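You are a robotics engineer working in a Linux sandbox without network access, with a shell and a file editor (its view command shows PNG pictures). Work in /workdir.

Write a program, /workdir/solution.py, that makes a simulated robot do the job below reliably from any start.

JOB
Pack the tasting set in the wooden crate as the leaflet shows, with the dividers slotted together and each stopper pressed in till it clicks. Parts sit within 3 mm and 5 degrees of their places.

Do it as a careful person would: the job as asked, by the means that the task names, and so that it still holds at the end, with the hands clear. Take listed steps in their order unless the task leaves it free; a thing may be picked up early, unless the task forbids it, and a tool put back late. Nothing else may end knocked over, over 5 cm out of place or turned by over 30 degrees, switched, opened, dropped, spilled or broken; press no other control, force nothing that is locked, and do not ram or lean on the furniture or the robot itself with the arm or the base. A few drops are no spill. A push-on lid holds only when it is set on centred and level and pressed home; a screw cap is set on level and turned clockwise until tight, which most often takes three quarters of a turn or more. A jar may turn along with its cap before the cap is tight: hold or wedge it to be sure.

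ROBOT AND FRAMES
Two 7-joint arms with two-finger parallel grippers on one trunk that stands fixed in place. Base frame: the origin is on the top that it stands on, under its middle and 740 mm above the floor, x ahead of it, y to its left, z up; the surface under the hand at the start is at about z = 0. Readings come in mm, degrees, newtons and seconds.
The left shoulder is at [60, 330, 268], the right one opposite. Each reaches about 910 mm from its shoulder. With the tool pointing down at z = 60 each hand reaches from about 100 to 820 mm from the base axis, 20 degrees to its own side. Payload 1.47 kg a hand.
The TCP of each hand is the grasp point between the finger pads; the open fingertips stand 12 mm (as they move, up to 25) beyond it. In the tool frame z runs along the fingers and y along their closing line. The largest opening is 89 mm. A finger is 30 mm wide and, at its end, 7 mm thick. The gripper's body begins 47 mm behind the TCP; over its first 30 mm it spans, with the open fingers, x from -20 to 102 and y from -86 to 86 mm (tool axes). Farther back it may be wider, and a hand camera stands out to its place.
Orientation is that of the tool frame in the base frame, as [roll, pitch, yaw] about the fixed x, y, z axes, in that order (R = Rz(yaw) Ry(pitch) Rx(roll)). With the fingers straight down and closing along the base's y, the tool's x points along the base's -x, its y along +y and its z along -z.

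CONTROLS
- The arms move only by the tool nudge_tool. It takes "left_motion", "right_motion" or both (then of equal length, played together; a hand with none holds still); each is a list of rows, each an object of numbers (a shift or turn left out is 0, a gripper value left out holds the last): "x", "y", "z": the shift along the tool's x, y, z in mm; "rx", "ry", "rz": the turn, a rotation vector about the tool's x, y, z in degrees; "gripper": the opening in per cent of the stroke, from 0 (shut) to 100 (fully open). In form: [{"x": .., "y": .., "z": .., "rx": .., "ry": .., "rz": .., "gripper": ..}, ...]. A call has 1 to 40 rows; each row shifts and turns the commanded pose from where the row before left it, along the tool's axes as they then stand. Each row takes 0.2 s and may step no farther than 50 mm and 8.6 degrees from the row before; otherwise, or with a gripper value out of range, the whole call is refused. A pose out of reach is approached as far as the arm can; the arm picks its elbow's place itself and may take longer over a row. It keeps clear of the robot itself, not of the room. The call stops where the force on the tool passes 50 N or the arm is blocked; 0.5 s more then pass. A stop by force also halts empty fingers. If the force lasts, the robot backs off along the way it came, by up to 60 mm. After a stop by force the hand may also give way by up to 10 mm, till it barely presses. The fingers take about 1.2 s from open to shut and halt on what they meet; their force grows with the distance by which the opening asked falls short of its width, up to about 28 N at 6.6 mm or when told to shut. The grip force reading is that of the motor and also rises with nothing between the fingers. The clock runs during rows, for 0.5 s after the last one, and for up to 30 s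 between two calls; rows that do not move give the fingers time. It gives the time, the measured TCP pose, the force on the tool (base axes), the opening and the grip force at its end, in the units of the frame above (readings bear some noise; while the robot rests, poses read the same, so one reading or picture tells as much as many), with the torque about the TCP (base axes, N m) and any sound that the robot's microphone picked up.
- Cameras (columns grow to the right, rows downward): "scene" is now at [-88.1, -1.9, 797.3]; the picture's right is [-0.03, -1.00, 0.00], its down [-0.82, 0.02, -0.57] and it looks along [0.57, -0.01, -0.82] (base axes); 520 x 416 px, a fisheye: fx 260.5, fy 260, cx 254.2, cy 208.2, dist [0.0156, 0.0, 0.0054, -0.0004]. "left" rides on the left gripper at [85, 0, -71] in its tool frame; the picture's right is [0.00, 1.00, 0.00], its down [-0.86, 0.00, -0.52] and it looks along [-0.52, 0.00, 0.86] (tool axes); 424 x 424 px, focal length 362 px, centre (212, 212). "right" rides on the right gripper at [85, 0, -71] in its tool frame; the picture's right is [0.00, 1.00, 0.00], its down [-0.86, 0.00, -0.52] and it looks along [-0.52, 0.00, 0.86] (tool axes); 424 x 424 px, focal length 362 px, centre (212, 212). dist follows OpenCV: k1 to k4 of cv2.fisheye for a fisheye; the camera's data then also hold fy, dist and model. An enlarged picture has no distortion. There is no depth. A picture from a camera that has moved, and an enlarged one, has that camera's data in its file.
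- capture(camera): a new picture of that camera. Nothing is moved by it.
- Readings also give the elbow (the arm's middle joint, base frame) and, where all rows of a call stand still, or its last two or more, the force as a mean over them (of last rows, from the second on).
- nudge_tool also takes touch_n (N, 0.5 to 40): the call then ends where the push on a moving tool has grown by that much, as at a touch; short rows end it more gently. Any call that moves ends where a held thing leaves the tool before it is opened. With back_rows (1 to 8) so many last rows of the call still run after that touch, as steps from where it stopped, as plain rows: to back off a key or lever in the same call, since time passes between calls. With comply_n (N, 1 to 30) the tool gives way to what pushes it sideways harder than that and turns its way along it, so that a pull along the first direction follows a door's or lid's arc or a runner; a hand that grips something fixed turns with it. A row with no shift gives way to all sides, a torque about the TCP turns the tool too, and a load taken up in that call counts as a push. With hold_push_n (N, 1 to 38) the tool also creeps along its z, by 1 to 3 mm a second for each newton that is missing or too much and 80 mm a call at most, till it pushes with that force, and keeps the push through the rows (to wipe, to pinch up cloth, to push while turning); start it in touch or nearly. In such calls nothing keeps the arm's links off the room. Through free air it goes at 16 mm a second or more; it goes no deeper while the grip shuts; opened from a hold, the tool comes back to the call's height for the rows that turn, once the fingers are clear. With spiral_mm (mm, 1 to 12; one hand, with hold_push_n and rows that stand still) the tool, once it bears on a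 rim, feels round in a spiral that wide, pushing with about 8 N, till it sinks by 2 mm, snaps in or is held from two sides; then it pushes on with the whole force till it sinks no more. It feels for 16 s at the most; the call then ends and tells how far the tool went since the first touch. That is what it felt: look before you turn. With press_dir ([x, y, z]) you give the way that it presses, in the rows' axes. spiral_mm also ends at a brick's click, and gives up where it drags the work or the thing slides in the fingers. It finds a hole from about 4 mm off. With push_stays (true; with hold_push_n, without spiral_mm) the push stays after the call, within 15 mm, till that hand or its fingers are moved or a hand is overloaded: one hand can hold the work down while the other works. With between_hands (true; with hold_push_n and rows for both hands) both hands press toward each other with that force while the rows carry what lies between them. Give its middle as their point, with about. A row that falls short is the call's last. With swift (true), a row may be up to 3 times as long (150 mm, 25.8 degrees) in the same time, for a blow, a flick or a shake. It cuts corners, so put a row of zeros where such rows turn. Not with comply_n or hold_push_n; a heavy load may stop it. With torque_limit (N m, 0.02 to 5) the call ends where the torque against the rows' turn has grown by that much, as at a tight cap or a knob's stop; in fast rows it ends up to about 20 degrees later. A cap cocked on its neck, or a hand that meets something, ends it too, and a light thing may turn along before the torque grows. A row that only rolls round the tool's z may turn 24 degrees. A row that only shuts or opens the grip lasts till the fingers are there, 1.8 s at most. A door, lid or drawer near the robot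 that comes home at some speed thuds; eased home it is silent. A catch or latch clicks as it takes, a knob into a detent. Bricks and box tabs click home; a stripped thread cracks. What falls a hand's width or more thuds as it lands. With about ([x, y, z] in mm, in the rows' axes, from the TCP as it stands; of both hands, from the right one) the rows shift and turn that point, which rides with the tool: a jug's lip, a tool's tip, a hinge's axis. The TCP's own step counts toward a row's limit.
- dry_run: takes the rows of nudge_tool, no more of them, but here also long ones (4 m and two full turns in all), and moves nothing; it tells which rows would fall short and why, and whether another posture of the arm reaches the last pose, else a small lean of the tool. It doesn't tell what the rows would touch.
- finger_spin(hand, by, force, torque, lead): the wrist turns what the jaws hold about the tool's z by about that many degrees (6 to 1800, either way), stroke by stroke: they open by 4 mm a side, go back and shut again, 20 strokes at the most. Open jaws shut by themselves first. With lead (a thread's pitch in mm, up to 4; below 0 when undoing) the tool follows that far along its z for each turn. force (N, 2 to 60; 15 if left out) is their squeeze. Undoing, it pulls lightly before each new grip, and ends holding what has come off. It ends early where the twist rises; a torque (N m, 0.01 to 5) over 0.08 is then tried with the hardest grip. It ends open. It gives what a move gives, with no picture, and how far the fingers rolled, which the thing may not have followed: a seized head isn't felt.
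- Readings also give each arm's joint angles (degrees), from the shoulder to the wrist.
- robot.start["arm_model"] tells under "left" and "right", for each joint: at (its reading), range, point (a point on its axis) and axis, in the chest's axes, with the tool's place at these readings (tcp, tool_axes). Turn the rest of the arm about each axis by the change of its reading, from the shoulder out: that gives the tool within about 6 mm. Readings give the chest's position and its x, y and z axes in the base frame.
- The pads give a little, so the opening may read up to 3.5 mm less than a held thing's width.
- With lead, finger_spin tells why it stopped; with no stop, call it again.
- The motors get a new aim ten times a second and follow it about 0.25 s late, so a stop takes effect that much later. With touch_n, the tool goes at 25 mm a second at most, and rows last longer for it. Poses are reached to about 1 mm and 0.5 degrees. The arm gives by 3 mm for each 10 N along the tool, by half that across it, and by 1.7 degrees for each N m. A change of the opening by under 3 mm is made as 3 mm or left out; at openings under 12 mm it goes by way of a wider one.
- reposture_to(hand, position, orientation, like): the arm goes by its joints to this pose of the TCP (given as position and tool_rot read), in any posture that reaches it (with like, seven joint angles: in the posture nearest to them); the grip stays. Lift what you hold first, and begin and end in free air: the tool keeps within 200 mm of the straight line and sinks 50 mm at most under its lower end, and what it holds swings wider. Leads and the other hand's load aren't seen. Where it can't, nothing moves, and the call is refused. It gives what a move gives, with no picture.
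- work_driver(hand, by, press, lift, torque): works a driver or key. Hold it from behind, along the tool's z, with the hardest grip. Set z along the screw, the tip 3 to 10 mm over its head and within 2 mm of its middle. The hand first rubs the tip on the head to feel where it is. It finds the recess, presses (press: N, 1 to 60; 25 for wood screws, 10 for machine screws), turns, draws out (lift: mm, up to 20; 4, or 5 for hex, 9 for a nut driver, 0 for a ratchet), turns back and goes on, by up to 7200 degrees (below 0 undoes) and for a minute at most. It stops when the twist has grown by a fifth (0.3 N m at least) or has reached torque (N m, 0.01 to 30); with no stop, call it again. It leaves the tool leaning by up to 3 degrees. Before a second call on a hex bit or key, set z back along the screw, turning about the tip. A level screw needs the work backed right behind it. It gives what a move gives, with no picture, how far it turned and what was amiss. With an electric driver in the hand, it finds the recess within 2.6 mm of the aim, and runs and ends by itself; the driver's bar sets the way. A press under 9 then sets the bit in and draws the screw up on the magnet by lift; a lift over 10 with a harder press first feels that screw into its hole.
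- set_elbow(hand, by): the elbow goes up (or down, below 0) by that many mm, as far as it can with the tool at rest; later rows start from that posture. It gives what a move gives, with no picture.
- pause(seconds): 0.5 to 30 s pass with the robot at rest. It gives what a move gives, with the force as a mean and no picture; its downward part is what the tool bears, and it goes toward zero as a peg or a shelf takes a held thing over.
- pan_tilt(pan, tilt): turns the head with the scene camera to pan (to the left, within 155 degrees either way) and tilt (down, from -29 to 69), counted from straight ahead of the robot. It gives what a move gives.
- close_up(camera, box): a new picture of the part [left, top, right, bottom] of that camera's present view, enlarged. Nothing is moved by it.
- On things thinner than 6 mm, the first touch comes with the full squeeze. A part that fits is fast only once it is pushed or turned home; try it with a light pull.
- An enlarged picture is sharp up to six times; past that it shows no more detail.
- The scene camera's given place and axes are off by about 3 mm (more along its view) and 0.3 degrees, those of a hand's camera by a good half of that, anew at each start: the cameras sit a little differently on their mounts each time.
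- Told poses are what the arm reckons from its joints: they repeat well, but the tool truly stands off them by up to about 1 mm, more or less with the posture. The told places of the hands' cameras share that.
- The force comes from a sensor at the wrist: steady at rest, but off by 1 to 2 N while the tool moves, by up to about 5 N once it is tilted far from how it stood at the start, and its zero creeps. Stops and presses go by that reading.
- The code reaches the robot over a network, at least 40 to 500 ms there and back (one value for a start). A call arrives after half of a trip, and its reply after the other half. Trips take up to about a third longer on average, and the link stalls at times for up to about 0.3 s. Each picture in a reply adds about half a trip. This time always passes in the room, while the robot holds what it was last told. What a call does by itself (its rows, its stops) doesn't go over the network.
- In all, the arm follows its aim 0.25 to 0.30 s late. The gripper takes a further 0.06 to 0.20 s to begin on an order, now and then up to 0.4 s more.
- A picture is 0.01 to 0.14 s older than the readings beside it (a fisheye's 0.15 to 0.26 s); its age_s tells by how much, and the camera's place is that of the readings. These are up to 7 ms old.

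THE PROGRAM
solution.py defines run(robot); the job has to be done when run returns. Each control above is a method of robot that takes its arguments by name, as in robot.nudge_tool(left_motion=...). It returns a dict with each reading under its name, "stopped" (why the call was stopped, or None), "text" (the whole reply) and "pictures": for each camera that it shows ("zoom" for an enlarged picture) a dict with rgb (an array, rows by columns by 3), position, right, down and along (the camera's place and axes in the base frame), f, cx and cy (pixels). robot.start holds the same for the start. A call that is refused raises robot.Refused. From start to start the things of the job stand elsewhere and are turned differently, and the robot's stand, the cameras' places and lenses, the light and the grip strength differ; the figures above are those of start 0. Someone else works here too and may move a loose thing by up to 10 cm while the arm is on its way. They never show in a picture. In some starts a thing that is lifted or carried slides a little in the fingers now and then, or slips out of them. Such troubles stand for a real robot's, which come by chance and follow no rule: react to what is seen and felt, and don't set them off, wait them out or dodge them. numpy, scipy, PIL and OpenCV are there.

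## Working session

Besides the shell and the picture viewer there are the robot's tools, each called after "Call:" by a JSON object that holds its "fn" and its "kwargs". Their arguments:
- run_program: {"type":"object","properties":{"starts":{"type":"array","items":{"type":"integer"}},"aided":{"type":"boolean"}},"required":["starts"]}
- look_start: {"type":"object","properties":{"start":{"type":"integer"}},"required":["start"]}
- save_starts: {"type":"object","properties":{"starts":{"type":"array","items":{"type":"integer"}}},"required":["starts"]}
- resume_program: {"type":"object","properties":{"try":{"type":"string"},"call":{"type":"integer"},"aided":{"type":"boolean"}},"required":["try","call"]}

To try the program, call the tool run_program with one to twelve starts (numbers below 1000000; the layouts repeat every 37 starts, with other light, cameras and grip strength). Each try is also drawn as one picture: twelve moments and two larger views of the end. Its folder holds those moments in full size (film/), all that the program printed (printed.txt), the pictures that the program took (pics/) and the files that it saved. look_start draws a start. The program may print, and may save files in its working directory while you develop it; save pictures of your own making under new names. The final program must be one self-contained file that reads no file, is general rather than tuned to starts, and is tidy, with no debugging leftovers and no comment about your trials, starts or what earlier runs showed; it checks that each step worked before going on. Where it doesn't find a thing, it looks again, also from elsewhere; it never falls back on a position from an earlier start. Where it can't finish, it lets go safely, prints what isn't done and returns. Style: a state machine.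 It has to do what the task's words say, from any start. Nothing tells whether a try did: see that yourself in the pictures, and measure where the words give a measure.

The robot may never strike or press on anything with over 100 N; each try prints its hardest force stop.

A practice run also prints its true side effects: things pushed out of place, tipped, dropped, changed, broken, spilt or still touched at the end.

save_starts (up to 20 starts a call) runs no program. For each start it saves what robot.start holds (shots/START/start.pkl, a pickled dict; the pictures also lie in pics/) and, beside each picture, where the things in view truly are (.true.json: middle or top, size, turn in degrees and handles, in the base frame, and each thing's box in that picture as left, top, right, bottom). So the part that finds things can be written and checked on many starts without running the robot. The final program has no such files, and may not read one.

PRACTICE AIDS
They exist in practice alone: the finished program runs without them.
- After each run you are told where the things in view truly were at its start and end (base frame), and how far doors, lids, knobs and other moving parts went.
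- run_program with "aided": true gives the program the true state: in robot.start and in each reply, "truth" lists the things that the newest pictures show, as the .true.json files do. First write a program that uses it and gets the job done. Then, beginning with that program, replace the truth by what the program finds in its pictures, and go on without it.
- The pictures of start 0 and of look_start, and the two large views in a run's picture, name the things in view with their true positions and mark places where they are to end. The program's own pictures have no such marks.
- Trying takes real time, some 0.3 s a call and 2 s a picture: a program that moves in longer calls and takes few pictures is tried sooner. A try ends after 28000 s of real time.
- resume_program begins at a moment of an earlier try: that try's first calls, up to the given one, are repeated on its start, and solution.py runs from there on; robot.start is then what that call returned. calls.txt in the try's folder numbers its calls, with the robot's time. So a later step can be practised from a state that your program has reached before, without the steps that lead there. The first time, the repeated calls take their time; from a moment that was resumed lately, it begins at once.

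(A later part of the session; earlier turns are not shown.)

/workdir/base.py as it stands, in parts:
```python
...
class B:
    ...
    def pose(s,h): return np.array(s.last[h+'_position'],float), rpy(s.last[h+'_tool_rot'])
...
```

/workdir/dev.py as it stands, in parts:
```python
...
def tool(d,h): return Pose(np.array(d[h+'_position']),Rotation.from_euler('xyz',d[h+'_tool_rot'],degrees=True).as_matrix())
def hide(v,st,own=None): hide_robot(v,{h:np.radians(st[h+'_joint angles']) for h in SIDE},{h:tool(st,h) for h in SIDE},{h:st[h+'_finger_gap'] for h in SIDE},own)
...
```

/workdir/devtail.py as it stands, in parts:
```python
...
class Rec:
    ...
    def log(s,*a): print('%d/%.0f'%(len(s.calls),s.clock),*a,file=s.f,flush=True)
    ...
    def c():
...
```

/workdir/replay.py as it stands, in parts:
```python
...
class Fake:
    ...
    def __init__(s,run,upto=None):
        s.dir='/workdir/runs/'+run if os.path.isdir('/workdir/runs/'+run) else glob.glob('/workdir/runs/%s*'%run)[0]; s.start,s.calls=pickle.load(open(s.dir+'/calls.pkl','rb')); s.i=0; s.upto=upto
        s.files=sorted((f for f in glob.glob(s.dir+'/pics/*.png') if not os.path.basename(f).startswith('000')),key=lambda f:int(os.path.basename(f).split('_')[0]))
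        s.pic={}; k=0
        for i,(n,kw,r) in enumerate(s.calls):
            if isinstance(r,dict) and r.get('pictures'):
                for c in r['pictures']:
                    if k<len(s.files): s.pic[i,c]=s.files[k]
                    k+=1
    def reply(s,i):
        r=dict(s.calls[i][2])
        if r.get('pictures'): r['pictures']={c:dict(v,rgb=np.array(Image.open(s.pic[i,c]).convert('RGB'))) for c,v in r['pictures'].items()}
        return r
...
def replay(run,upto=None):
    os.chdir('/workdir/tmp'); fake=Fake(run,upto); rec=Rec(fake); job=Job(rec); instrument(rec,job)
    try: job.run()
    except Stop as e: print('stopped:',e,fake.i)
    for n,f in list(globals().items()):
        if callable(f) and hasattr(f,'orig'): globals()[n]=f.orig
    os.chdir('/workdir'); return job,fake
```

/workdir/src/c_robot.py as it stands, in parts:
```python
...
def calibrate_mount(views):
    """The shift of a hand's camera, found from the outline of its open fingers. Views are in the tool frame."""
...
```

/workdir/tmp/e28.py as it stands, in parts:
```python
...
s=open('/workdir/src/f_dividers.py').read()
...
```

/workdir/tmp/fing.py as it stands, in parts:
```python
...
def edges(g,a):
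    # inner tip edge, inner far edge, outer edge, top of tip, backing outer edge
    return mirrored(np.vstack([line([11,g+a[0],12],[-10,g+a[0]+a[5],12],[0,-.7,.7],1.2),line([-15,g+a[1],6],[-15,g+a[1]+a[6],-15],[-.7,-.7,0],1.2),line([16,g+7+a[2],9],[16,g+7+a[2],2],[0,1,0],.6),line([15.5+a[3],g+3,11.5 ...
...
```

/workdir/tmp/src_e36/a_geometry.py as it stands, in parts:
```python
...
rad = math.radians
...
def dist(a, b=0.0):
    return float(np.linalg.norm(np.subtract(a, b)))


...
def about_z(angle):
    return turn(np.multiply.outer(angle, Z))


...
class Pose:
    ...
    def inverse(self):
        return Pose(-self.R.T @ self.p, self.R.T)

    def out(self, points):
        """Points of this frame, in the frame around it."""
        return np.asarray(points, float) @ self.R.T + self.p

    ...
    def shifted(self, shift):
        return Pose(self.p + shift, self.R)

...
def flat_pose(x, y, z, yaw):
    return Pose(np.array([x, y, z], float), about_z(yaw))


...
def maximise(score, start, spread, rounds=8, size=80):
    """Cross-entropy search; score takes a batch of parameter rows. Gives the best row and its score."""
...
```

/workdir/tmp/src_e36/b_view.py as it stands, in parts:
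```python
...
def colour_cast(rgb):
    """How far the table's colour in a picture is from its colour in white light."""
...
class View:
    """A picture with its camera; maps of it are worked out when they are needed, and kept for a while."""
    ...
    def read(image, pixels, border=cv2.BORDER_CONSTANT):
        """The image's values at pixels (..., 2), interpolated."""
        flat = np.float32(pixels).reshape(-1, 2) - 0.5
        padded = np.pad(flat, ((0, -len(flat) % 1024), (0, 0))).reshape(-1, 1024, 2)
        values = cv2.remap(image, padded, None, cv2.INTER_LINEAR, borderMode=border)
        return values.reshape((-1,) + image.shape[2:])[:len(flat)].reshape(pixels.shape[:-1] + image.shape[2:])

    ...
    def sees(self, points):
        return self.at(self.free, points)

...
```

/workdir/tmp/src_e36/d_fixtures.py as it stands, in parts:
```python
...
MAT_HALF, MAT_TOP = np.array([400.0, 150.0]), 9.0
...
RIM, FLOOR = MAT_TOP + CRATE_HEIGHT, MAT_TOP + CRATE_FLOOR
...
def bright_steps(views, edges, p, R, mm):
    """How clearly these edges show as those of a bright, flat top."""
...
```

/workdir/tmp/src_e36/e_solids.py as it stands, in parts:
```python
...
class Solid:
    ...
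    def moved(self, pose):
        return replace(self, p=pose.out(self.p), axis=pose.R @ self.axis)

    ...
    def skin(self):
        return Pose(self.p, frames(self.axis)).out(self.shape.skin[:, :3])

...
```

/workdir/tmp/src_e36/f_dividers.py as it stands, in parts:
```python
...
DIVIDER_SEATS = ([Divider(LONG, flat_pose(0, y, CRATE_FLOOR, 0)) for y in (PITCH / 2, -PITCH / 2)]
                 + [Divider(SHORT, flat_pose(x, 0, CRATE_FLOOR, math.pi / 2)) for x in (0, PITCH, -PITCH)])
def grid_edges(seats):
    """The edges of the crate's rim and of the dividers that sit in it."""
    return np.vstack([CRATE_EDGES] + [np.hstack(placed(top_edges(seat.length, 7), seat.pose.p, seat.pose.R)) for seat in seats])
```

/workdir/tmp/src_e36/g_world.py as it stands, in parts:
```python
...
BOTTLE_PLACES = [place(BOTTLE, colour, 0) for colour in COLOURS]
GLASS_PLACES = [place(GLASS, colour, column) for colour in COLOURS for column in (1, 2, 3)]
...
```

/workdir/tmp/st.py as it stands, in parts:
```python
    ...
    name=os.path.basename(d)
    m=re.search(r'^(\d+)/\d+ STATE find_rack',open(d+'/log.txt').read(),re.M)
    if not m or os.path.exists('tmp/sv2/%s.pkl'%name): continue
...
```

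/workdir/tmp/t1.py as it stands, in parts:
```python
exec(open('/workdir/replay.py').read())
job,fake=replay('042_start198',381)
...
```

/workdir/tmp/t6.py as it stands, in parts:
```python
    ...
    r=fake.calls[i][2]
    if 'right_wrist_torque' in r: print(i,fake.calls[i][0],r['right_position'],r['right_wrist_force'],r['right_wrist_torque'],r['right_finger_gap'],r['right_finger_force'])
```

```bash
cd /workdir && cat src/a_geometry.py src/b_view.py; sed -n 75,140p src/d_fixtures.py
```

```text
"""Packs the tasting set in the wooden crate, as the leaflet shows.

The program is a state machine (class Job, at the end). Things are found by fitting their
known shapes to the pictures, every grasp is planned against a model of the table, and each
step is checked by sight and by feel before the next one begins.
Lengths are in mm, in the robot's base frame; angles are in radians unless said otherwise.
"""
import math
from collections import Counter
from copy import copy
from dataclasses import dataclass, replace
from functools import lru_cache
from itertools import permutations, product

import cv2
import numpy as np
from scipy.optimize import linear_sum_assignment
from scipy.spatial import cKDTree
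from scipy.spatial.distance import cdist
from scipy.spatial.transform import Rotation

# ---------------------------------------------------------------- geometry

X, Y, Z = np.eye(3)
rad = math.radians


def unit(v):
    return v / np.maximum(np.linalg.norm(v, axis=-1, keepdims=True), 1e-9)


def dot(a, b):
    return (a * b).sum(-1)


def dist(a, b=0.0):
    return float(np.linalg.norm(np.subtract(a, b)))


def wrap(angle):
    return (angle + math.pi) % (2 * math.pi) - math.pi


def turn(rotvec):
    """Rotation matrices of rotation vectors (..., 3)."""
    v = np.asarray(rotvec, float)
    return Rotation.from_rotvec(v.reshape(-1, 3)).as_matrix().reshape(v.shape[:-1] + (3, 3))


def rotvec(matrix):
    m = np.asarray(matrix)
    return Rotation.from_matrix(m.reshape(-1, 3, 3)).as_rotvec().reshape(m.shape[:-1])


def about_z(angle):
    return turn(np.multiply.outer(angle, Z))


def heading(angle):
    return np.stack([np.cos(angle), np.sin(angle), np.zeros_like(angle)], -1)


def between(a, b):
    """The least rotation that takes direction a to direction b."""
    axis = np.cross(a, b)
    return turn(unit(axis) * math.atan2(dist(axis), a @ b))


@dataclass
class Pose:
    p: np.ndarray
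    R: np.ndarray

    def __matmul__(self, other):
        return Pose(self.p + self.R @ other.p, self.R @ other.R)

    def inverse(self):
        return Pose(-self.R.T @ self.p, self.R.T)

    def out(self, points):
        """Points of this frame, in the frame around it."""
        return np.asarray(points, float) @ self.R.T + self.p

    def into(self, points):
        return (np.asarray(points, float) - self.p) @ self.R

    def shifted(self, shift):
        return Pose(self.p + shift, self.R)

    def at_height(self, z):
        return self.shifted((z - self.p[2]) * Z)

    def towards(self, other, part):
        return Pose(self.p + part * (other.p - self.p), self.R @ turn(part * rotvec(self.R.T @ other.R)))

    def angle_to(self, other):
        return dist(rotvec(self.R.T @ other.R))

    @property
    def yaw(self):
        return math.atan2(self.R[1, 0], self.R[0, 0])


def flat_pose(x, y, z, yaw):
    return Pose(np.array([x, y, z], float), about_z(yaw))


def box_distance(points, half):
    """How far points lie outside a box around the origin; inside it, below zero."""
    outside = np.abs(points) - half
    return np.linalg.norm(outside.clip(0), axis=-1) + outside.max(-1).clip(None, 0)


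def maximise(score, start, spread, rounds=8, size=80):
    """Cross-entropy search; score takes a batch of parameter rows. Gives the best row and its score."""
    rng = np.random.default_rng(0)
    best, mean = np.array(start, float), np.array(start, float)
    spread = np.array(spread, float)
    cover, top = np.eye(len(spread)), -np.inf
    for _ in range(rounds):
        steps = rng.standard_normal((size, len(spread))) @ np.linalg.cholesky(cover).T
        rows = np.vstack([best, mean, mean + steps * spread])
        values = score(rows)
        order = np.argsort(-values)
        best, top = rows[order[0]], values[order[0]]
        elite = rows[order[:max(8, size // 6)]]
        steps = (elite - mean) / np.maximum(spread, 1e-9)
        cover = 0.25 * cover + 0.75 * steps.T @ steps / len(elite) + 1e-9 * np.eye(len(spread))
        mean = elite.mean(0)
    return best, float(top)


# ---------------------------------------------------------------- pictures

WOOD_HUE = np.array([0.22, -0.38])      # log(R/G) and log(B/G) of the table top in white light
COLOURS = ("orange", "green", "blue")   # the crate's rows, from the front
# How brightness and hue change wherever such a colour lies over any background.
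TINTS = {"orange": (-0.15, 1.0, 0.0), "green": (-0.15, -0.9, -0.3), "blue": (-0.15, -0.5, 0.7), "brown": (-0.5, 0.6, 0.3)}


def ramp(value, low, high):
    return np.clip((value - low) / (high - low), 0, 1)


def log_colour(rgb, blur):
    """Channels: brightness, log(R/G), log(B/G)."""
    L = np.log(cv2.GaussianBlur(rgb.astype(np.float32), (0, 0), blur) + 6)
    return np.dstack([L.mean(2), L[..., 0] - L[..., 1], L[..., 2] - L[..., 1]])


def colour_cast(rgb):
    """How far the table's colour in a picture is from its colour in white light."""
    hue = log_colour(rgb, 2.0)[..., 1:].reshape(-1, 2)
    centre = WOOD_HUE
    for reach in (0.22, 0.15, 0.1, 0.1):
        near = np.linalg.norm(hue - centre, axis=1) < reach
        if near.sum() > 500:
            centre = np.median(hue[near], axis=0)
    return centre - WOOD_HUE


class View:
    """A picture with its camera; maps of it are worked out when they are needed, and kept for a while."""

    def __init__(self, picture, cast=(0.0, 0.0)):
        self.rgb, self.cast = picture["rgb"], np.float32(cast)
        self.pose = Pose(np.array(picture["position"], float),
                         np.column_stack([picture["right"], picture["down"], picture["along"]]))
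        self.f, self.centre = picture["f"], np.array([picture["cx"], picture["cy"]], float)
        self.fisheye = picture["dist"] if picture.get("model") == "fisheye" else None
        self.free = np.ones(self.rgb.shape[:2], np.float32)    # 0 where the robot hides the view

    def project(self, points):
        q = self.pose.into(points)
        if self.fisheye is None:
            return self.centre + self.f * q[..., :2] / np.maximum(q[..., 2:], 1.0)
        r = np.linalg.norm(q[..., :2], axis=-1, keepdims=True)
        angle = np.arctan2(r, q[..., 2:])
        angle = angle * (1 + sum(k * angle ** (2 * i + 2) for i, k in enumerate(self.fisheye)))
        return self.centre + self.f * angle * q[..., :2] / np.maximum(r, 1e-9)

    def on_level(self, pixels, z):
        """Where the rays of these pixels meet the height z."""
        q = (np.asarray(pixels, float) - self.centre) / self.f
        ray = np.concatenate([q, np.ones_like(q[..., :1])], -1) @ self.pose.R.T
        return self.pose.p + ray * (z - self.pose.p[2]) / np.minimum(ray[..., 2:], -1e-3)

    def pixel_size(self, point):
        return max(self.pose.into(point)[2], 1.0) / self.f

    @staticmethod
    def read(image, pixels, border=cv2.BORDER_CONSTANT):
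        """The image's values at pixels (..., 2), interpolated."""
        flat = np.float32(pixels).reshape(-1, 2) - 0.5
        padded = np.pad(flat, ((0, -len(flat) % 1024), (0, 0))).reshape(-1, 1024, 2)
        values = cv2.remap(image, padded, None, cv2.INTER_LINEAR, borderMode=border)
        return values.reshape((-1,) + image.shape[2:])[:len(flat)].reshape(pixels.shape[:-1] + image.shape[2:])

    def at(self, image, points):
        return self.read(image, self.project(points))

    @lru_cache(32)
    def colour(self, blur):
        return log_colour(self.rgb, blur) - np.float32([0, *self.cast])

    @lru_cache(20)
    def greyness(self, blur):
        _, red, blue = cv2.split(self.colour(0.8))
        return cv2.GaussianBlur(ramp(blue - red, -0.45, -0.28), (0, 0), blur)

    @lru_cache(64)
    def mask(self, name):
        """How much each pixel (0 to 1) looks like that material."""
        light, red, blue = cv2.split(self.colour(0.8))
        if name == "blue":
            return ramp(blue - 0.6 * red, 0.17, 0.37) * ramp(blue, 0.1, 0.2) * ramp(light, 3.0, 3.3)
        if name == "green":
            return ramp(np.minimum(-red - 0.6 * blue - 0.1, -2 * red + 0.05), 0.08, 0.3) * ramp(-blue, -0.05, 0.1)
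        if name == "orange":
            return ramp(np.maximum(red + blue, red - 0.48), -0.08, 0.0) * ramp(red, 0.1, 0.2) * ramp(-blue, 0.05, 0.15)
        if name == "brown":
            around = cv2.resize(cv2.medianBlur(np.uint8(40 * light[::4, ::4]), 25), light.shape[::-1]) / np.float32(40)
            return (ramp(red + blue + 0.3 * np.clip(around - light - 0.2, 0, 0.7), -0.06, 0.01)
                    * ramp(red, 0.06, 0.13) * ramp(-red, -0.6, -0.5) * ramp(-blue, -0.05, 0.03))
        if name == "cork":
            speckle = cv2.GaussianBlur(np.abs(log_colour(self.rgb, 0.5) - log_colour(self.rgb, 1.6))[..., 0], (0, 0), 1.5)
            return ramp(speckle - np.median(speckle), 0.005, 0.06)
        return ramp(-blue, 0.6, 0.75) * ramp(-red, -0.36, -0.28) * ramp(red, -0.02, 0.06)    # yellow

    def sees(self, points):
        return self.at(self.free, points)

    def hide(self, points):
        """Mark the convex hull of these points as hidden."""
        points = points[self.pose.into(points)[:, 2] > 15]
        if len(points) > 2:
            corners = np.clip(self.project(points), -3000, 3000).astype(np.int32)
            cv2.fillConvexPoly(self.free, cv2.convexHull(corners), 0.0)

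    def steps(self, image, points, normals, reach):
        """The image's step, from outside to inside, across edges at points with outward normals."""
        here = self.project(points)
        across = reach * unit(self.project(points + 0.5 * normals) - here)
        step = (self.read(image, here - across, cv2.BORDER_REPLICATE)
                - self.read(image, here + across, cv2.BORDER_REPLICATE))
        seen = self.read(self.free, here)
        return step * (seen[..., None] if image.ndim == 3 else seen)


def line(a, b, normal, spacing):
    """Rows of a point and its outward normal along an edge from a to b."""
    a, b = np.array(a, float), np.array(b, float)
    count = max(2, round(dist(a, b) / spacing))
    points = a + np.outer((np.arange(count) + 0.5) / count, b - a)
    return np.hstack([points, np.tile(np.array(normal, float), (count, 1))])


def mirrored(edges, axis):
    flip = np.ones(6)
    flip[[axis, axis + 3]] = -1
    return np.vstack([edges, edges * flip])


def placed(edges, p, R):
    """Edge points and normals for a batch of poses."""
    return edges[:, :3] @ R.swapaxes(-1, -2) + p[..., None, :], edges[:, 3:] @ R.swapaxes(-1, -2)


def soft(step, scale):
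    """A step, levelled off so that a few strong edges don't outweigh the rest."""
    return step / (np.abs(step) + scale)


def strength(step, scale=0.25):
    """The levelled size of a colour step."""
    return soft(np.sqrt(step[..., 0] ** 2 + 4 * (step[..., 1] ** 2 + step[..., 2] ** 2)), scale)


def fit_crate(views, guess, sizes=(2.5, 0.8), edges=CRATE_EDGES):
    """The crate's frame, and the score of the part of its edges that is in view."""
    pose, value = fit_flat(lambda p, R, mm: bright_steps(views, edges, p, R, mm), as_row(guess), MAT_TOP, sizes, 100)
    return pose, value / max(np.mean([view.sees(pose.out(edges[:, :3])) for view in views]), 0.1)


def find_crate(views):
    """The crate's frame: x runs along its rows to the leaflet's right, y to the back row."""
    row = grid_search(lambda rows: bright_steps(views, CRATE_EDGES[::5], *flat_poses(rows, MAT_TOP), 6),
                      np.arange(200, 520, 8), np.arange(-220, 300, 8), np.radians(np.arange(-160, 20, 6)))
    return fit_crate(views, flat_pose(row[0], row[1], MAT_TOP, row[2]), (4, 1.5))


def find_mat(views):
    row = grid_search(lambda rows: grey_steps(views, MAT_EDGES, *flat_poses(rows, 0), 10),
                      np.arange(200, 520, 10), np.arange(-220, 300, 10), np.radians(np.arange(-102, -77, 2)))
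    return fit_mat(views, flat_pose(row[0], row[1], 0, row[2]))


def fit_mat(views, guess):
    return fit_flat(lambda p, R, mm: grey_steps(views, MAT_EDGES, p, R, mm), as_row(guess), 0, (5, 2), 300)


def find_leaflet(views, mat):
    """The frame at the middle of the leaning leaflet's lower edge, behind the mat."""
    def score(p, R, mm):
        return grey_steps(views, LEAFLET_EDGES, p, R, mm) + 0.5 * bright_steps(views, LEAFLET_EDGES, p, R, mm)
    x, y, _ = mat.out([0, MAT_HALF[1], 0])
    row = grid_search(lambda rows: score(*flat_poses(rows, 0), 6), x + np.arange(-10, 80, 6),
                      y + np.arange(-100, 100, 6), mat.yaw + np.radians(np.arange(-12, 13, 2)))
    return fit_flat(score, row, 0, (4, 1.5), 200)


def find_stand(views, mat):
    """The wooden block with holes for the stoppers, near the mat's front edge."""
    def score(p, R, mm):
        return bright_steps(views, STAND_EDGES, p, R, mm) - 0.5 * grey_steps(views, STAND_EDGES, p, R, mm)
    x, y, _ = mat.out([0, -MAT_HALF[1], 0])
    row = grid_search(lambda rows: score(*flat_poses(rows, MAT_TOP), 4), x + np.arange(10, 46, 4),
                      y + np.arange(-120, 120, 4), mat.yaw + np.radians([-4, 0, 4]))
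    return fit_flat(score, row, MAT_TOP, (3, 1), 70)


def stand_holes(stand):
    return stand.out([(x, 0, STAND_HEIGHT) for x in (-STAND_PITCH, 0, STAND_PITCH)])


def register(views, crate, mat):
    """The correction of the scene camera's pose that makes it agree with the hand cameras."""
    eye = views[0].pose
    sigma = np.array([3, 3, 4, rad(0.3), rad(0.3), rad(0.3)])

    def score(rows, mm):
        R = eye.R @ turn(-rows[:, 3:]) @ eye.R.T
        moved = [((R @ (pose.p - eye.out(rows[:, :3]))[..., None])[..., 0] + eye.p, R @ pose.R)
                 for pose in (crate, mat)]
        return (bright_steps(views, CRATE_EDGES, *moved[0], mm) + grey_steps(views, MAT_EDGES, *moved[1], mm)
                - 0.002 * ((rows / sigma) ** 2).sum(1))
    row, _ = maximise(lambda rows: score(rows, 4), np.zeros(6), sigma, 8, 150)
    row, _ = maximise(lambda rows: score(rows, 1.5), row, 0.4 * sigma, 10, 150)
    return eye @ Pose(row[:3], turn(row[3:])) @ eye.inverse()
```

```bash
cd /workdir && cat devtail.py dev.py; grep -n "def grid_edges" -A14 src/*.py; grep -n "def fit_solid" -A32 src/e_solids.py
```

```text
import pickle, time, traceback
np.set_printoptions(precision=1,suppress=True,linewidth=200)
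class Rec:
    def __init__(s,robot):
        s.r=robot; s.start=robot.start; s.Refused=robot.Refused; s.calls=[]; s.truth=None; s.clock=0; s.f=open('log.txt','w'); s.wall=0
        if 'left' not in (s.start.get('pictures') or {}): s.start=dict(s.start,pictures={c:robot.capture(camera=c)['pictures'][c] for c in ('scene','left','right')})
        s.first=s.strip(s.start,True)
    def strip(s,r,keep=False):
        r=dict(r)
        if r.get('pictures') and not keep: r['pictures']={k:{a:b for a,b in v.items() if a!='rgb'} for k,v in r['pictures'].items()}
        return r
    def log(s,*a): print('%d/%.0f'%(len(s.calls),s.clock),*a,file=s.f,flush=True)
    def __getattr__(s,name):
        def call(**kw):
            try: r=getattr(s.r,name)(**kw)
            except s.Refused as e:
                s.calls.append((name,kw,str(e))); s.log('REFUSED',name,e); raise
            s.calls.append((name,kw,s.strip(r))); s.clock=r.get('clock',s.clock)
            if r.get('truth'): s.truth=r['truth']
            if name=='dry_run' and 'every row is in reach' not in r['text']: s.log('  DRY',r['text'][:300].replace('\n',' '))
            if name=='reposture_to': s.log('  REPOSTURE',kw['hand'])
            if 'heard' in r.get('text',''): s.log('  ',[l for l in r['text'].split('\n') if 'heard' in l])
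            return r
        return call
LAST=[0]
def instrument(rec,job):
    G=globals()
    def near(x):
        name=str(x).replace('glass','shot glass')
        p=x.p+(22.5*Z if isinstance(x,Divider) else 0)
        c=[t for t in rec.truth or [] if t['name']==name]
        if not c: return ''
        t=min(c,key=lambda t:dist(t['centre'],p)); return 'err %s tilt %s'%(p-t['centre'],t.get('tilt'))
    def d(x): return '%s %s'%(x,x.p)+(' yaw %.1f'%np.degrees(x.pose.yaw) if isinstance(x,Divider) else ' ax %s'%np.round(x.axis,2).tolist())
    def hook(owner,name,after):
        f=owner[name] if isinstance(owner,dict) else getattr(owner,name); f=getattr(f,'orig',f)
        def g(*a,**k):
            r=f(*a,**k); after(r,*a,**k); return r
        g.__name__=name; g.orig=f
        if isinstance(owner,dict): owner[name]=g
        else: setattr(owner,name,g)
    def state(name):
        f=getattr(job,name)
        def g():
            rec.log('STATE',name,'cpu %.0f'%time.process_time())
            if OPT.get('stop')==name: return None
            if name=='recover' and job.troubles>OPT.get('most',4): return None
            try: return f()
            except Trouble as e: rec.log('TROUBLE',name,e); raise
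        g.__name__=name; setattr(job,name,g)
    for n in 'begin survey take_stock find_rack find_fallen hand_over withdraw choose take carry seat_divider seat_solid seat_stopper set_down drag push centre tamp_divider press_stopper find_askew review recover'.split():
        if hasattr(job,n): state(n)
    import sys
    caller=lambda: sys._getframe(3).f_code.co_name
    hook(G,'fit_crate',lambda r,*a,**k: (r[1]<0.4 or caller()!='sight_crate' or any(dist(t['centre'][:2],r[0].p[:2])>1.3 for t in rec.truth or [] if 'crate' in t['name'])) and rec.log('  crate',caller(),r[0].p[:2],'%.1f q%.2f'%(np.degrees(r[0].yaw),r[1]),[np.array(t['centre'][:2]) for t in rec.truth or [] if 'crate' in t['name']]))
    hook(G,'find_mat',lambda r,*a,**k: rec.log('  mat',r[0].p[:2],'q%.2f'%r[1]))
    DV=[]; hook(G,'fit_divider',lambda r,*a,**k: DV.append(round(r[1],2)))
    hook(job,'find_again',lambda r,x: isinstance(x,Divider) and not x.fallen and rec.log('  div',d(r),'q',DV[-2:],near(r)))
    hook(G,'find_dividers',lambda r,*a,**k: rec.log('  rack',[d(x) for x in r]))
    hook(G,'fit_solid',lambda r,v,x,*a,**k: not LAST.__setitem__(0,r[1]) and caller() not in ('settle','sight_packed') and caller()!='sight_grasp' and sys._getframe(3).f_code.co_name!='take_stock' and rec.log('  fit',caller(),d(r[0]),'moved',r[0].p-x.p,'%.0fdeg q%.2f'%(np.degrees(math.acos(min(1,r[0].axis@x.axis))),r[1]),near(r[0])))
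    hook(job,'identify',lambda r,v,sure,*a: rec.log('  identify',len(v),'views; unseen',[(s.name,c) for s,c in job.world.unseen()],*['\n      %s q%.2f %s'%(d(x),x.fit,near(x)) for x in job.world.loose if x not in sure]))
    def dv(x): return '%s mid %s tilt %.0f along %s %s'%(x,x.middle,np.degrees(np.arccos(x.pose.R[2,2])),x.pose.R[:,0].round(2).tolist(),min(['%05.1f true %s tilt %s'%(dist(t['centre'],x.middle),t['centre'],t.get('tilt')) for t in rec.truth or [] if t['name']==str(x)]+['999']))
    hook(G,'search_fallen',lambda r,*a: rec.log('  fallen',dv(r[0]),'q%.2f'%r[1]))
    hook(G,'fit_fallen',lambda r,v,x,*a: caller()!='max' and sys._getframe(2).f_code.co_name!='<genexpr>' and rec.log('  refit',dv(r[0]),'by',r[0].middle-x.middle,'%.0fdeg q%.2f'%(np.degrees(x.pose.angle_to(r[0].pose)),r[1])))
    def rescue(p,thing,goal): rec.log('  rescue',p and '%s w%.0f c%.0f/%.0f/%.0f tool %s z %s way %s'%(p.hand,p.grasp.width,p.grasp.cost,p.pick.cost,p.put.cost,p.pick.pose.p,p.pick.pose.R[:,2].round(2).tolist(),p.pick.way))
    hook(job.planner,'rescue_plan',rescue); hook(job.planner,'push_plan',rescue)
    hook(job,'feel_along',lambda r,*a: sys._getframe(2).f_code.co_name=='seize' and rec.log('  felt %.1f'%r))
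    def askew(r):
        for i,x in enumerate(job.world.loose):
            if x.shape is STOPPER and dist(x.p,[220.5,36.5,19.3])<6 and not job.world.seated: job.world.loose[i]=replace(x,p=np.array([220,31.4,15.3]),axis=unit(np.array([.07,.03,1]))); rec.log('FAKED')
    if OPT.get('askew'): hook(job,'take_stock',askew)
    if OPT.get('drop'): exec('dropper(rec,job)',G,dict(rec=rec,job=job))
    def plan(p,thing,stages):
        rec.log('  plan',d(thing),p and '%s b%.0f w%.0f c%.0f/%.0f/%.0f lean %.0f/%.0f way %s to %s'%(p.hand,0 if isinstance(thing,Divider) else np.degrees(math.atan2(p.grasp.thing.axis[0],-p.grasp.thing.axis[2])),p.grasp.width,p.grasp.cost,p.pick.cost,p.put.cost,*[np.degrees(np.arccos(-x.pose.R[2,2].clip(-1,1))) for x in (p.pick,p.put)],p.pick.way,d(p.put.target)))
    hook(job.planner,'best_plan',plan)
    hook(job.planner,'drag_plan',lambda p,t: plan(p,t,0))
    hook(job.planner,'route',lambda r,h,g,*a: r is None and rec.log('  NO ROUTE',job.arms.tool(h).p,g.p))
    def trav(r,pose,q=None,*a,**k):
        h=job.hand; q=posture(h,pose.p,pose.R)[0] if q is None else q; e=np.degrees(job.arms.joints(h)-q)
        if not r: rec.log('  NO WAY',pose.p)
        elif dist(forward(h,q)[2][3],job.arms.readings[h+'_elbow'])>70 or abs(e[6])>60: rec.log('  drift',h,e.round(),np.degrees(q).round())
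    hook(job,'try_travel',trav)
    hook(job,'lower',lambda r,*a,**k: rec.log('  lower %.1f'%r,'xy',(job.arms.tool(job.hand).p-a[0].pose.p)[:2],'F',job.arms.readings[job.hand+'_wrist_force']))
    hook(job.arms,'shift',lambda r,h,s: s and caller() in ('seat','press_stopper') and rec.log('  shift',s[0],job.arms.tool(h).p,'F',job.arms.force(h)))
    hook(job,'sink_to',lambda r,*a: caller()=='seat' and rec.log('  sink %.1f'%r))
    def inhand(r,v):
        if job.grasp and not job.grasp.edgewise:
            x=job.grasp.thing.moved(job.arms.tool(job.hand)); ch=dist(job.grasp.thing.p,job.plan.grasp.thing.p)
            c=[t for t in rec.truth or [] if t['name']==str(x).replace('glass','shot glass')]; p=x.p+(22.5*Z if isinstance(x,Divider) else 0)
            e=min([dist(t['centre'],p) for t in c]+[99])
            if ch>2.5 or 2.5<e<25: rec.log('  HELD',d(x),'changed %.1f'%ch,near(x),'gap',job.arms.gap(job.hand))
    hook(job,'sight_grasp',inhand)
    hook(job.arms,'grip',lambda r,h,g: g==0 and rec.log('  gap',job.arms.gap(h)))
    hook(job,'sight_packed',lambda r,v,p: rec.log('  offset',p,(r.p-p.p)[:2],'q%.2f'%LAST[0],near(r.moved(job.world.crate))) if r else rec.log('  UNSEEN',p,len(v),'views q%.2f'%LAST[0]))
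def dropper(rec,job):
    nth,kind=OPT['drop'][min(OPT['drop'],key=lambda x:abs(x-rec.start['left_position'][0]))]; count=[0]; carry=job.carry; choose=job.choose
    def c():
        count[0]+=job.tries['seat',job.place]==0 and job.is_at(job.plan.pick.above)
        if count[0]!=nth: return carry()
        count[0]=99; a=job.arms; h=job.hand; t=a.tool(h); rec.log('DROP',nth,kind)
        if kind[0]=='rack': a.move(h,[t.shifted([kind[1],0,0]),Pose(t.p+[kind[1],0,kind[2]-70],turn(rad(kind[3])*Y)@t.R)],15.)
        else:
            put=job.put_station().above; mid=t.towards(put,kind[1]).shifted([kind[2],0,0]); mid=Pose(mid.p,about_z(rad(kind[5] if len(kind)>5 else 0))@turn(rad(kind[3])*job.grasp.thing.moved(mid).pose.R[:,0])@mid.R)
            a.move(h,[t.at_height(160),mid.at_height(160),mid.at_height(kind[4])])
        a.grip(h,60); a.move(h,[a.tool(h).at_height(170)]); a.grip(h,0); raise Trouble('dropped')
    def ch(): return choose() if len(job.world.seated)<max(nth,OPT.get('upto',0)) or job.world.missing_lengths() or any(d.fallen for d in job.world.dividers) else None
    c.__name__='carry'; ch.__name__='choose'; job.carry=c; job.choose=ch
def run(robot):
    rec=Rec(robot); job=Job(rec); instrument(rec,job)
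    try: job.run()
    except Exception: traceback.print_exc(); rec.log(traceback.format_exc())
    finally:
        if not OPT.get('replay'): pickle.dump((rec.first,rec.calls),open('calls.pkl','wb'))
        print('calls',len(rec.calls),'clock',rec.clock,'cpu %.0f'%time.process_time())
import sys,glob,time; sys.path.insert(0,'/workdir')
from tools import *
for _f in sorted(glob.glob(__import__('os').environ.get('SRC','/workdir/src')+'/*.py')): exec(compile(open(_f).read(),_f,'exec'))
np.set_printoptions(precision=1,suppress=True,linewidth=170)
def tool(d,h): return Pose(np.array(d[h+'_position']),Rotation.from_euler('xyz',d[h+'_tool_rot'],degrees=True).as_matrix())
def hide(v,st,own=None): hide_robot(v,{h:np.radians(st[h+'_joint angles']) for h in SIDE},{h:tool(st,h) for h in SIDE},{h:st[h+'_finger_gap'] for h in SIDE},own)
MOUNT=Pose(CAMERA_AT,turn(np.radians([-24.39,-24.39,87.58])))
def dataset(s):
    r='009_start%d'%s; V={}
    for h,names in (('right','ABCD'),('left','RK')):
        C={n:P(r,n) for n in names}; cast=np.median([colour_cast(c['rgb']) for c in C.values()],0)
        vs=[View(c,cast) for c in C.values()]
        for v in vs: v.pose=MOUNT
        sh,q=calibrate_mount(vs)
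        for n,v in zip(names,vs):
            v.pose=tool(C[n]['state'],h)@MOUNT.shifted(sh); hide(v,C[n]['state'],h); V[n]=v
    cast=colour_cast(P(r,'SR')['rgb'])
    for n in ('SL','SR'):
        c=P(r,n); V[n]=View(c,cast); hide(V[n],c['state'])
    return V
def draw(v,pts,col=(255,0,0),im=None,k=2):
    if im is None:
        im=cv2.resize(v.rgb,None,fx=k,fy=k,interpolation=cv2.INTER_CUBIC); fr=cv2.resize(v.free,None,fx=k,fy=k)<.5; im[fr]=im[fr]//2+np.uint8([60,0,60])
    for u in v.project(np.reshape(pts,(-1,3))):
        if abs(u).max()<1e4: cv2.circle(im,tuple((u*k).astype(int)),0 if k<2 else 1,col,-1)
    return im

_DS=None
def cached_dataset(s):
    global _DS
    if _DS is None: _DS=pickle.load(open('/workdir/tmp/ds.pkl','rb'))
    V={}
    for n,d in _DS[s].items():
        v=View(dict(rgb=d['rgb'],position=d['p'],right=d['R'][:,0],down=d['R'][:,1],along=d['R'][:,2],f=d['f'],cx=d['centre'][0],cy=d['centre'][1]),d['cast']); v.free=d['free'].copy(); V[n]=v
    return V
src/f_dividers.py:200:def grid_edges(seats):
src/f_dividers.py-201-    """The edges of the crate's rim and of the dividers that sit in it."""
src/f_dividers.py-202-    return np.vstack([CRATE_EDGES] + [np.hstack(placed(top_edges(seat.length, 7), seat.pose.p, seat.pose.R)) for seat in seats])
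202:def fit_solid(views, solid, shift, swing, sizes=(2.0, 0.7), floor=-10.0, pivot=None, samples=20):
203-    """Fit a solid to its edges. It may shift by about each row of shift and swing by about each row of swing."""
204-    views = [view for view in views if showing(view, solid, floor)[0] > 0.25]
205-    shift, swing = np.reshape(shift, (-1, 3)), np.reshape(swing, (-1, 3))
206-    pivot = solid.p if pivot is None else pivot
207-
208-    def poses(rows):
209-        R = turn(rows[:, len(shift):] @ swing)
210-        return pivot + R @ (solid.p - pivot) + rows[:, :len(shift)] @ shift, R @ solid.axis
211-    if not views:
212-        return solid, 0.0
213-    row = np.zeros(len(shift) + len(swing))
214-    for k, mm in enumerate(sizes):
215-        def score(rows):
216-            return edge_score(views, solid, *poses(rows), mm, floor, 0.85 if mm < 1.6 else 0.5) - 0.004 * (rows ** 2).sum(1)
217-        row, _ = maximise(score, row, np.full(len(row), 0.4 ** k), 4 + len(row) // 2, (20 if k else samples) + 8 * len(row))
218-    p, axis = poses(row[None])
219-    coloured, plain = (edge_score(views, solid, p, axis, sizes[-1], floor, part)[0] for part in (0.4, 0.85))
220-    on_wood = floor > 0 or solid.colour == "orange"      # there, colour tells little
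221-    return replace(solid, p=p[0], axis=axis[0]), float(max(coloured, on_wood * (plain - 0.12)))
222-
223-
224-def settle(views, solid, ground, spread=3.0):
225-    """Fit a solid that rests on something. One that stands is set squarely on the ground, unless it plainly leans."""
226-    square, square_value, floor = None, -1.0, hidden_below(ground, solid.p)
227-    if abs(solid.axis[2]) > math.cos(rad(7)):
228-        square, _ = fit_solid(views, solid, spread * np.eye(3)[:2], [], (2.0,), floor)
229-        square = replace(square, p=np.append(square.p[:2], ground(square.p[None])[0] + solid.shape.half),
230-                         axis=np.sign(solid.axis[2]) * Z)
231-        square, square_value = fit_solid(views, square, 1.5 * np.eye(3)[:2], [], (1.2, 0.7), floor)
232-        feet = square.p + 1.5 * solid.shape.radius * heading(np.arange(8) * math.pi / 4)
233-        if np.ptp(ground(feet)) < 1 and square_value > GOOD_FIT:
234-            return square, square_value
```

```bash
cd /workdir && cat > tmp/cal1.py <<'EOF'
"collect hand views of the crate of each run (survey + inspect + review) in tmp/cal/RUN.pkl"
exec(open('/workdir/replay.py').read())
import re
os.makedirs('/workdir/tmp/cal',exist_ok=True)
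for d in sorted(glob.glob('/workdir/runs/%s*'%sys.argv[1])):
    run=os.path.basename(d); L=open(d+'/log.txt').read().split('\n')
    states=[(int(l.split('/')[0]),l.split()[2]) for l in L if ' STATE ' in l]
    fake=Fake(run); out=dict(start=fake.start,shots=[])
    truth=None
    for i,(n,kw,r) in enumerate(fake.calls):
        if not isinstance(r,dict): continue
        truth=r.get('truth') or truth
        st=[s for k,s in states if k<=i][-1]; k0=[k for k,s in states if k<=i][-1]
        if r.get('pictures') and kw.get('camera')=='right' and (st=='review' or st=='survey' and k0==states[1][0] or st in('seat_solid','centre')):
            pic=list(fake.reply(i)['pictures'].values())[0]
            out['shots'].append(dict(i=i,state=st,k0=k0,pic=pic,truth=truth,read={k:v for k,v in r.items() if k.startswith(('left_','right_'))} or last))
        if 'right_position' in r: last={k:v for k,v in r.items() if k.startswith(('left_','right_'))}
    pickle.dump(out,open('/workdir/tmp/cal/%s.pkl'%run,'wb')); print(run,Counter(s['state'] for s in out['shots']))
EOF
python3 tmp/cal1.py 043; python3 tmp/cal1.py 042; du -sh tmp/cal
```

```text
043_start198 Counter({'seat_solid': 11, 'survey': 6, 'centre': 6, 'review': 6})
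043_start214 Counter({'seat_solid': 12, 'survey': 6, 'review': 3})
043_start215 Counter({'seat_solid': 11, 'survey': 6, 'review': 3})
043_start217 Counter({'seat_solid': 11, 'survey': 6, 'centre': 6, 'review': 6})
043_start218 Counter({'seat_solid': 11, 'survey': 6, 'review': 3})
043_start220 Counter({'seat_solid': 11, 'survey': 6, 'centre': 4, 'review': 3})
043_start221 Counter({'seat_solid': 12, 'survey': 6, 'review': 3, 'centre': 2})
043_start247 Counter({'seat_solid': 11, 'survey': 6, 'review': 3, 'centre': 2})
042_start197 Counter({'seat_solid': 12, 'survey': 6, 'review': 6, 'centre': 1})
042_start198 Counter({'seat_solid': 11, 'survey': 6, 'review': 3, 'centre': 2})
042_start199 Counter({'seat_solid': 11, 'survey': 6, 'review': 3})
042_start200 Counter({'review': 21, 'centre': 12, 'seat_solid': 11, 'survey': 6})
042_start201 Counter({'seat_solid': 11, 'review': 9, 'survey': 6, 'centre': 5})
042_start206 Counter({'seat_solid': 10, 'survey': 6, 'review': 3})
042_start207 Counter({'seat_solid': 12, 'survey': 6, 'centre': 4, 'review': 3})
042_start212 Counter({'seat_solid': 10, 'survey': 6, 'review': 3, 'centre': 2})
235M	tmp/cal
```

```bash
cd /workdir && cat > tmp/cal2.py <<'EOF'
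exec(open('/workdir/dev.py').read())
import pickle
def load(run):
    D=pickle.load(open('/workdir/tmp/cal/%s.pkl'%run,'rb')); st=D['start']
    nominal=tool(st,'right').inverse()@View(st['pictures']['right']).pose
    sv=[s for s in D['shots'] if s['state']=='survey']
    cast=np.median([colour_cast(s['pic']['rgb']) for s in sv],0)
    vs=[View(s['pic'],cast) for s in sv]
    for v in vs: v.pose=nominal
    sh,q=calibrate_mount(vs); mount=nominal.shifted(sh)
    for s in D['shots']:
        v=s['view']=View(s['pic'],cast); s['tool']=tool(s['read'],'right'); v.pose=s['tool']@mount; hide(v,s['read'],'right')
    return D,nominal,mount,sh,q
def fit4(views,crate,edges):
    row=np.array([*crate.p,crate.yaw])
    for mm in (3,1.5,0.8):
        row,val=maximise(lambda r: bright_steps(views,edges,r[:,:3],about_z(r[:,3]),mm),row,[mm,mm,1.5*mm,mm/100],8,80)
    return row,val
if __name__=='__main__':
  for f in sorted(glob.glob('/workdir/tmp/cal/*.pkl')):
    run=os.path.basename(f)[:-4]; D,nominal,mount,sh,q=load(run)
    print(run,'shift',sh,'q%.2f'%q,'f',D['shots'][0]['pic']['f'])
    first=[s for s in D['shots'] if s['state']=='review']; first=[s for s in first if s['k0']==first[0]['k0']]
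    for s in [s for s in D['shots'] if s['state']=='survey'][1:5]+first:
        t=[t for t in s['truth'] or [] if 'crate' in t['name']]
        if not t: continue
        t=t[0]; c=flat_pose(*t['centre'][:2],MAT_TOP,rad(t['turn'] if 'turn' in t else t['turn_deg']))
        v=s['view']; edges=grid_edges(DIVIDER_SEATS if s['state']=='review' else [])
        if s['state']=='review':
            for pl in BOTTLE_PLACES+GLASS_PLACES:
                sk=pl.moved(c).skin(); v.hide(sk[sk[:,2]>RIM-5])
        seen=v.sees(c.out(edges[:,:3])).mean()
        if seen<0.3: continue
        row,val=fit4([v],c,edges); e=row[:3]-c.p
        print('   ',s['state'],'yaw %4.0f'%np.degrees(s['tool'].yaw),'d %.0f'%dist(v.pose.p,c.p),'seen %.2f'%seen,'q%.2f'%(val/seen),'err',e,'cam',e@v.pose.R)
EOF
python3 - <<'EOF'
import pickle
D=pickle.load(open('/workdir/tmp/cal/043_start217.pkl','rb'))
print(D['shots'][3]['truth'][0])
EOF
sed -i 's/^import pickle$/import pickle,os/' tmp/cal2.py; sed -i "s/t\['turn'\] if 'turn' in t else t\['turn_deg'\]/t['yaw']/" tmp/cal2.py
```

```text
{'name': 'wooden crate', 'centre': [365.0, 30.0, 35.0], 'size': [245.0, 184.0, 52.0], 'yaw': -90.0, 'tilt': 0, 'foot_top_z': [9.0, 61.0]}
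```

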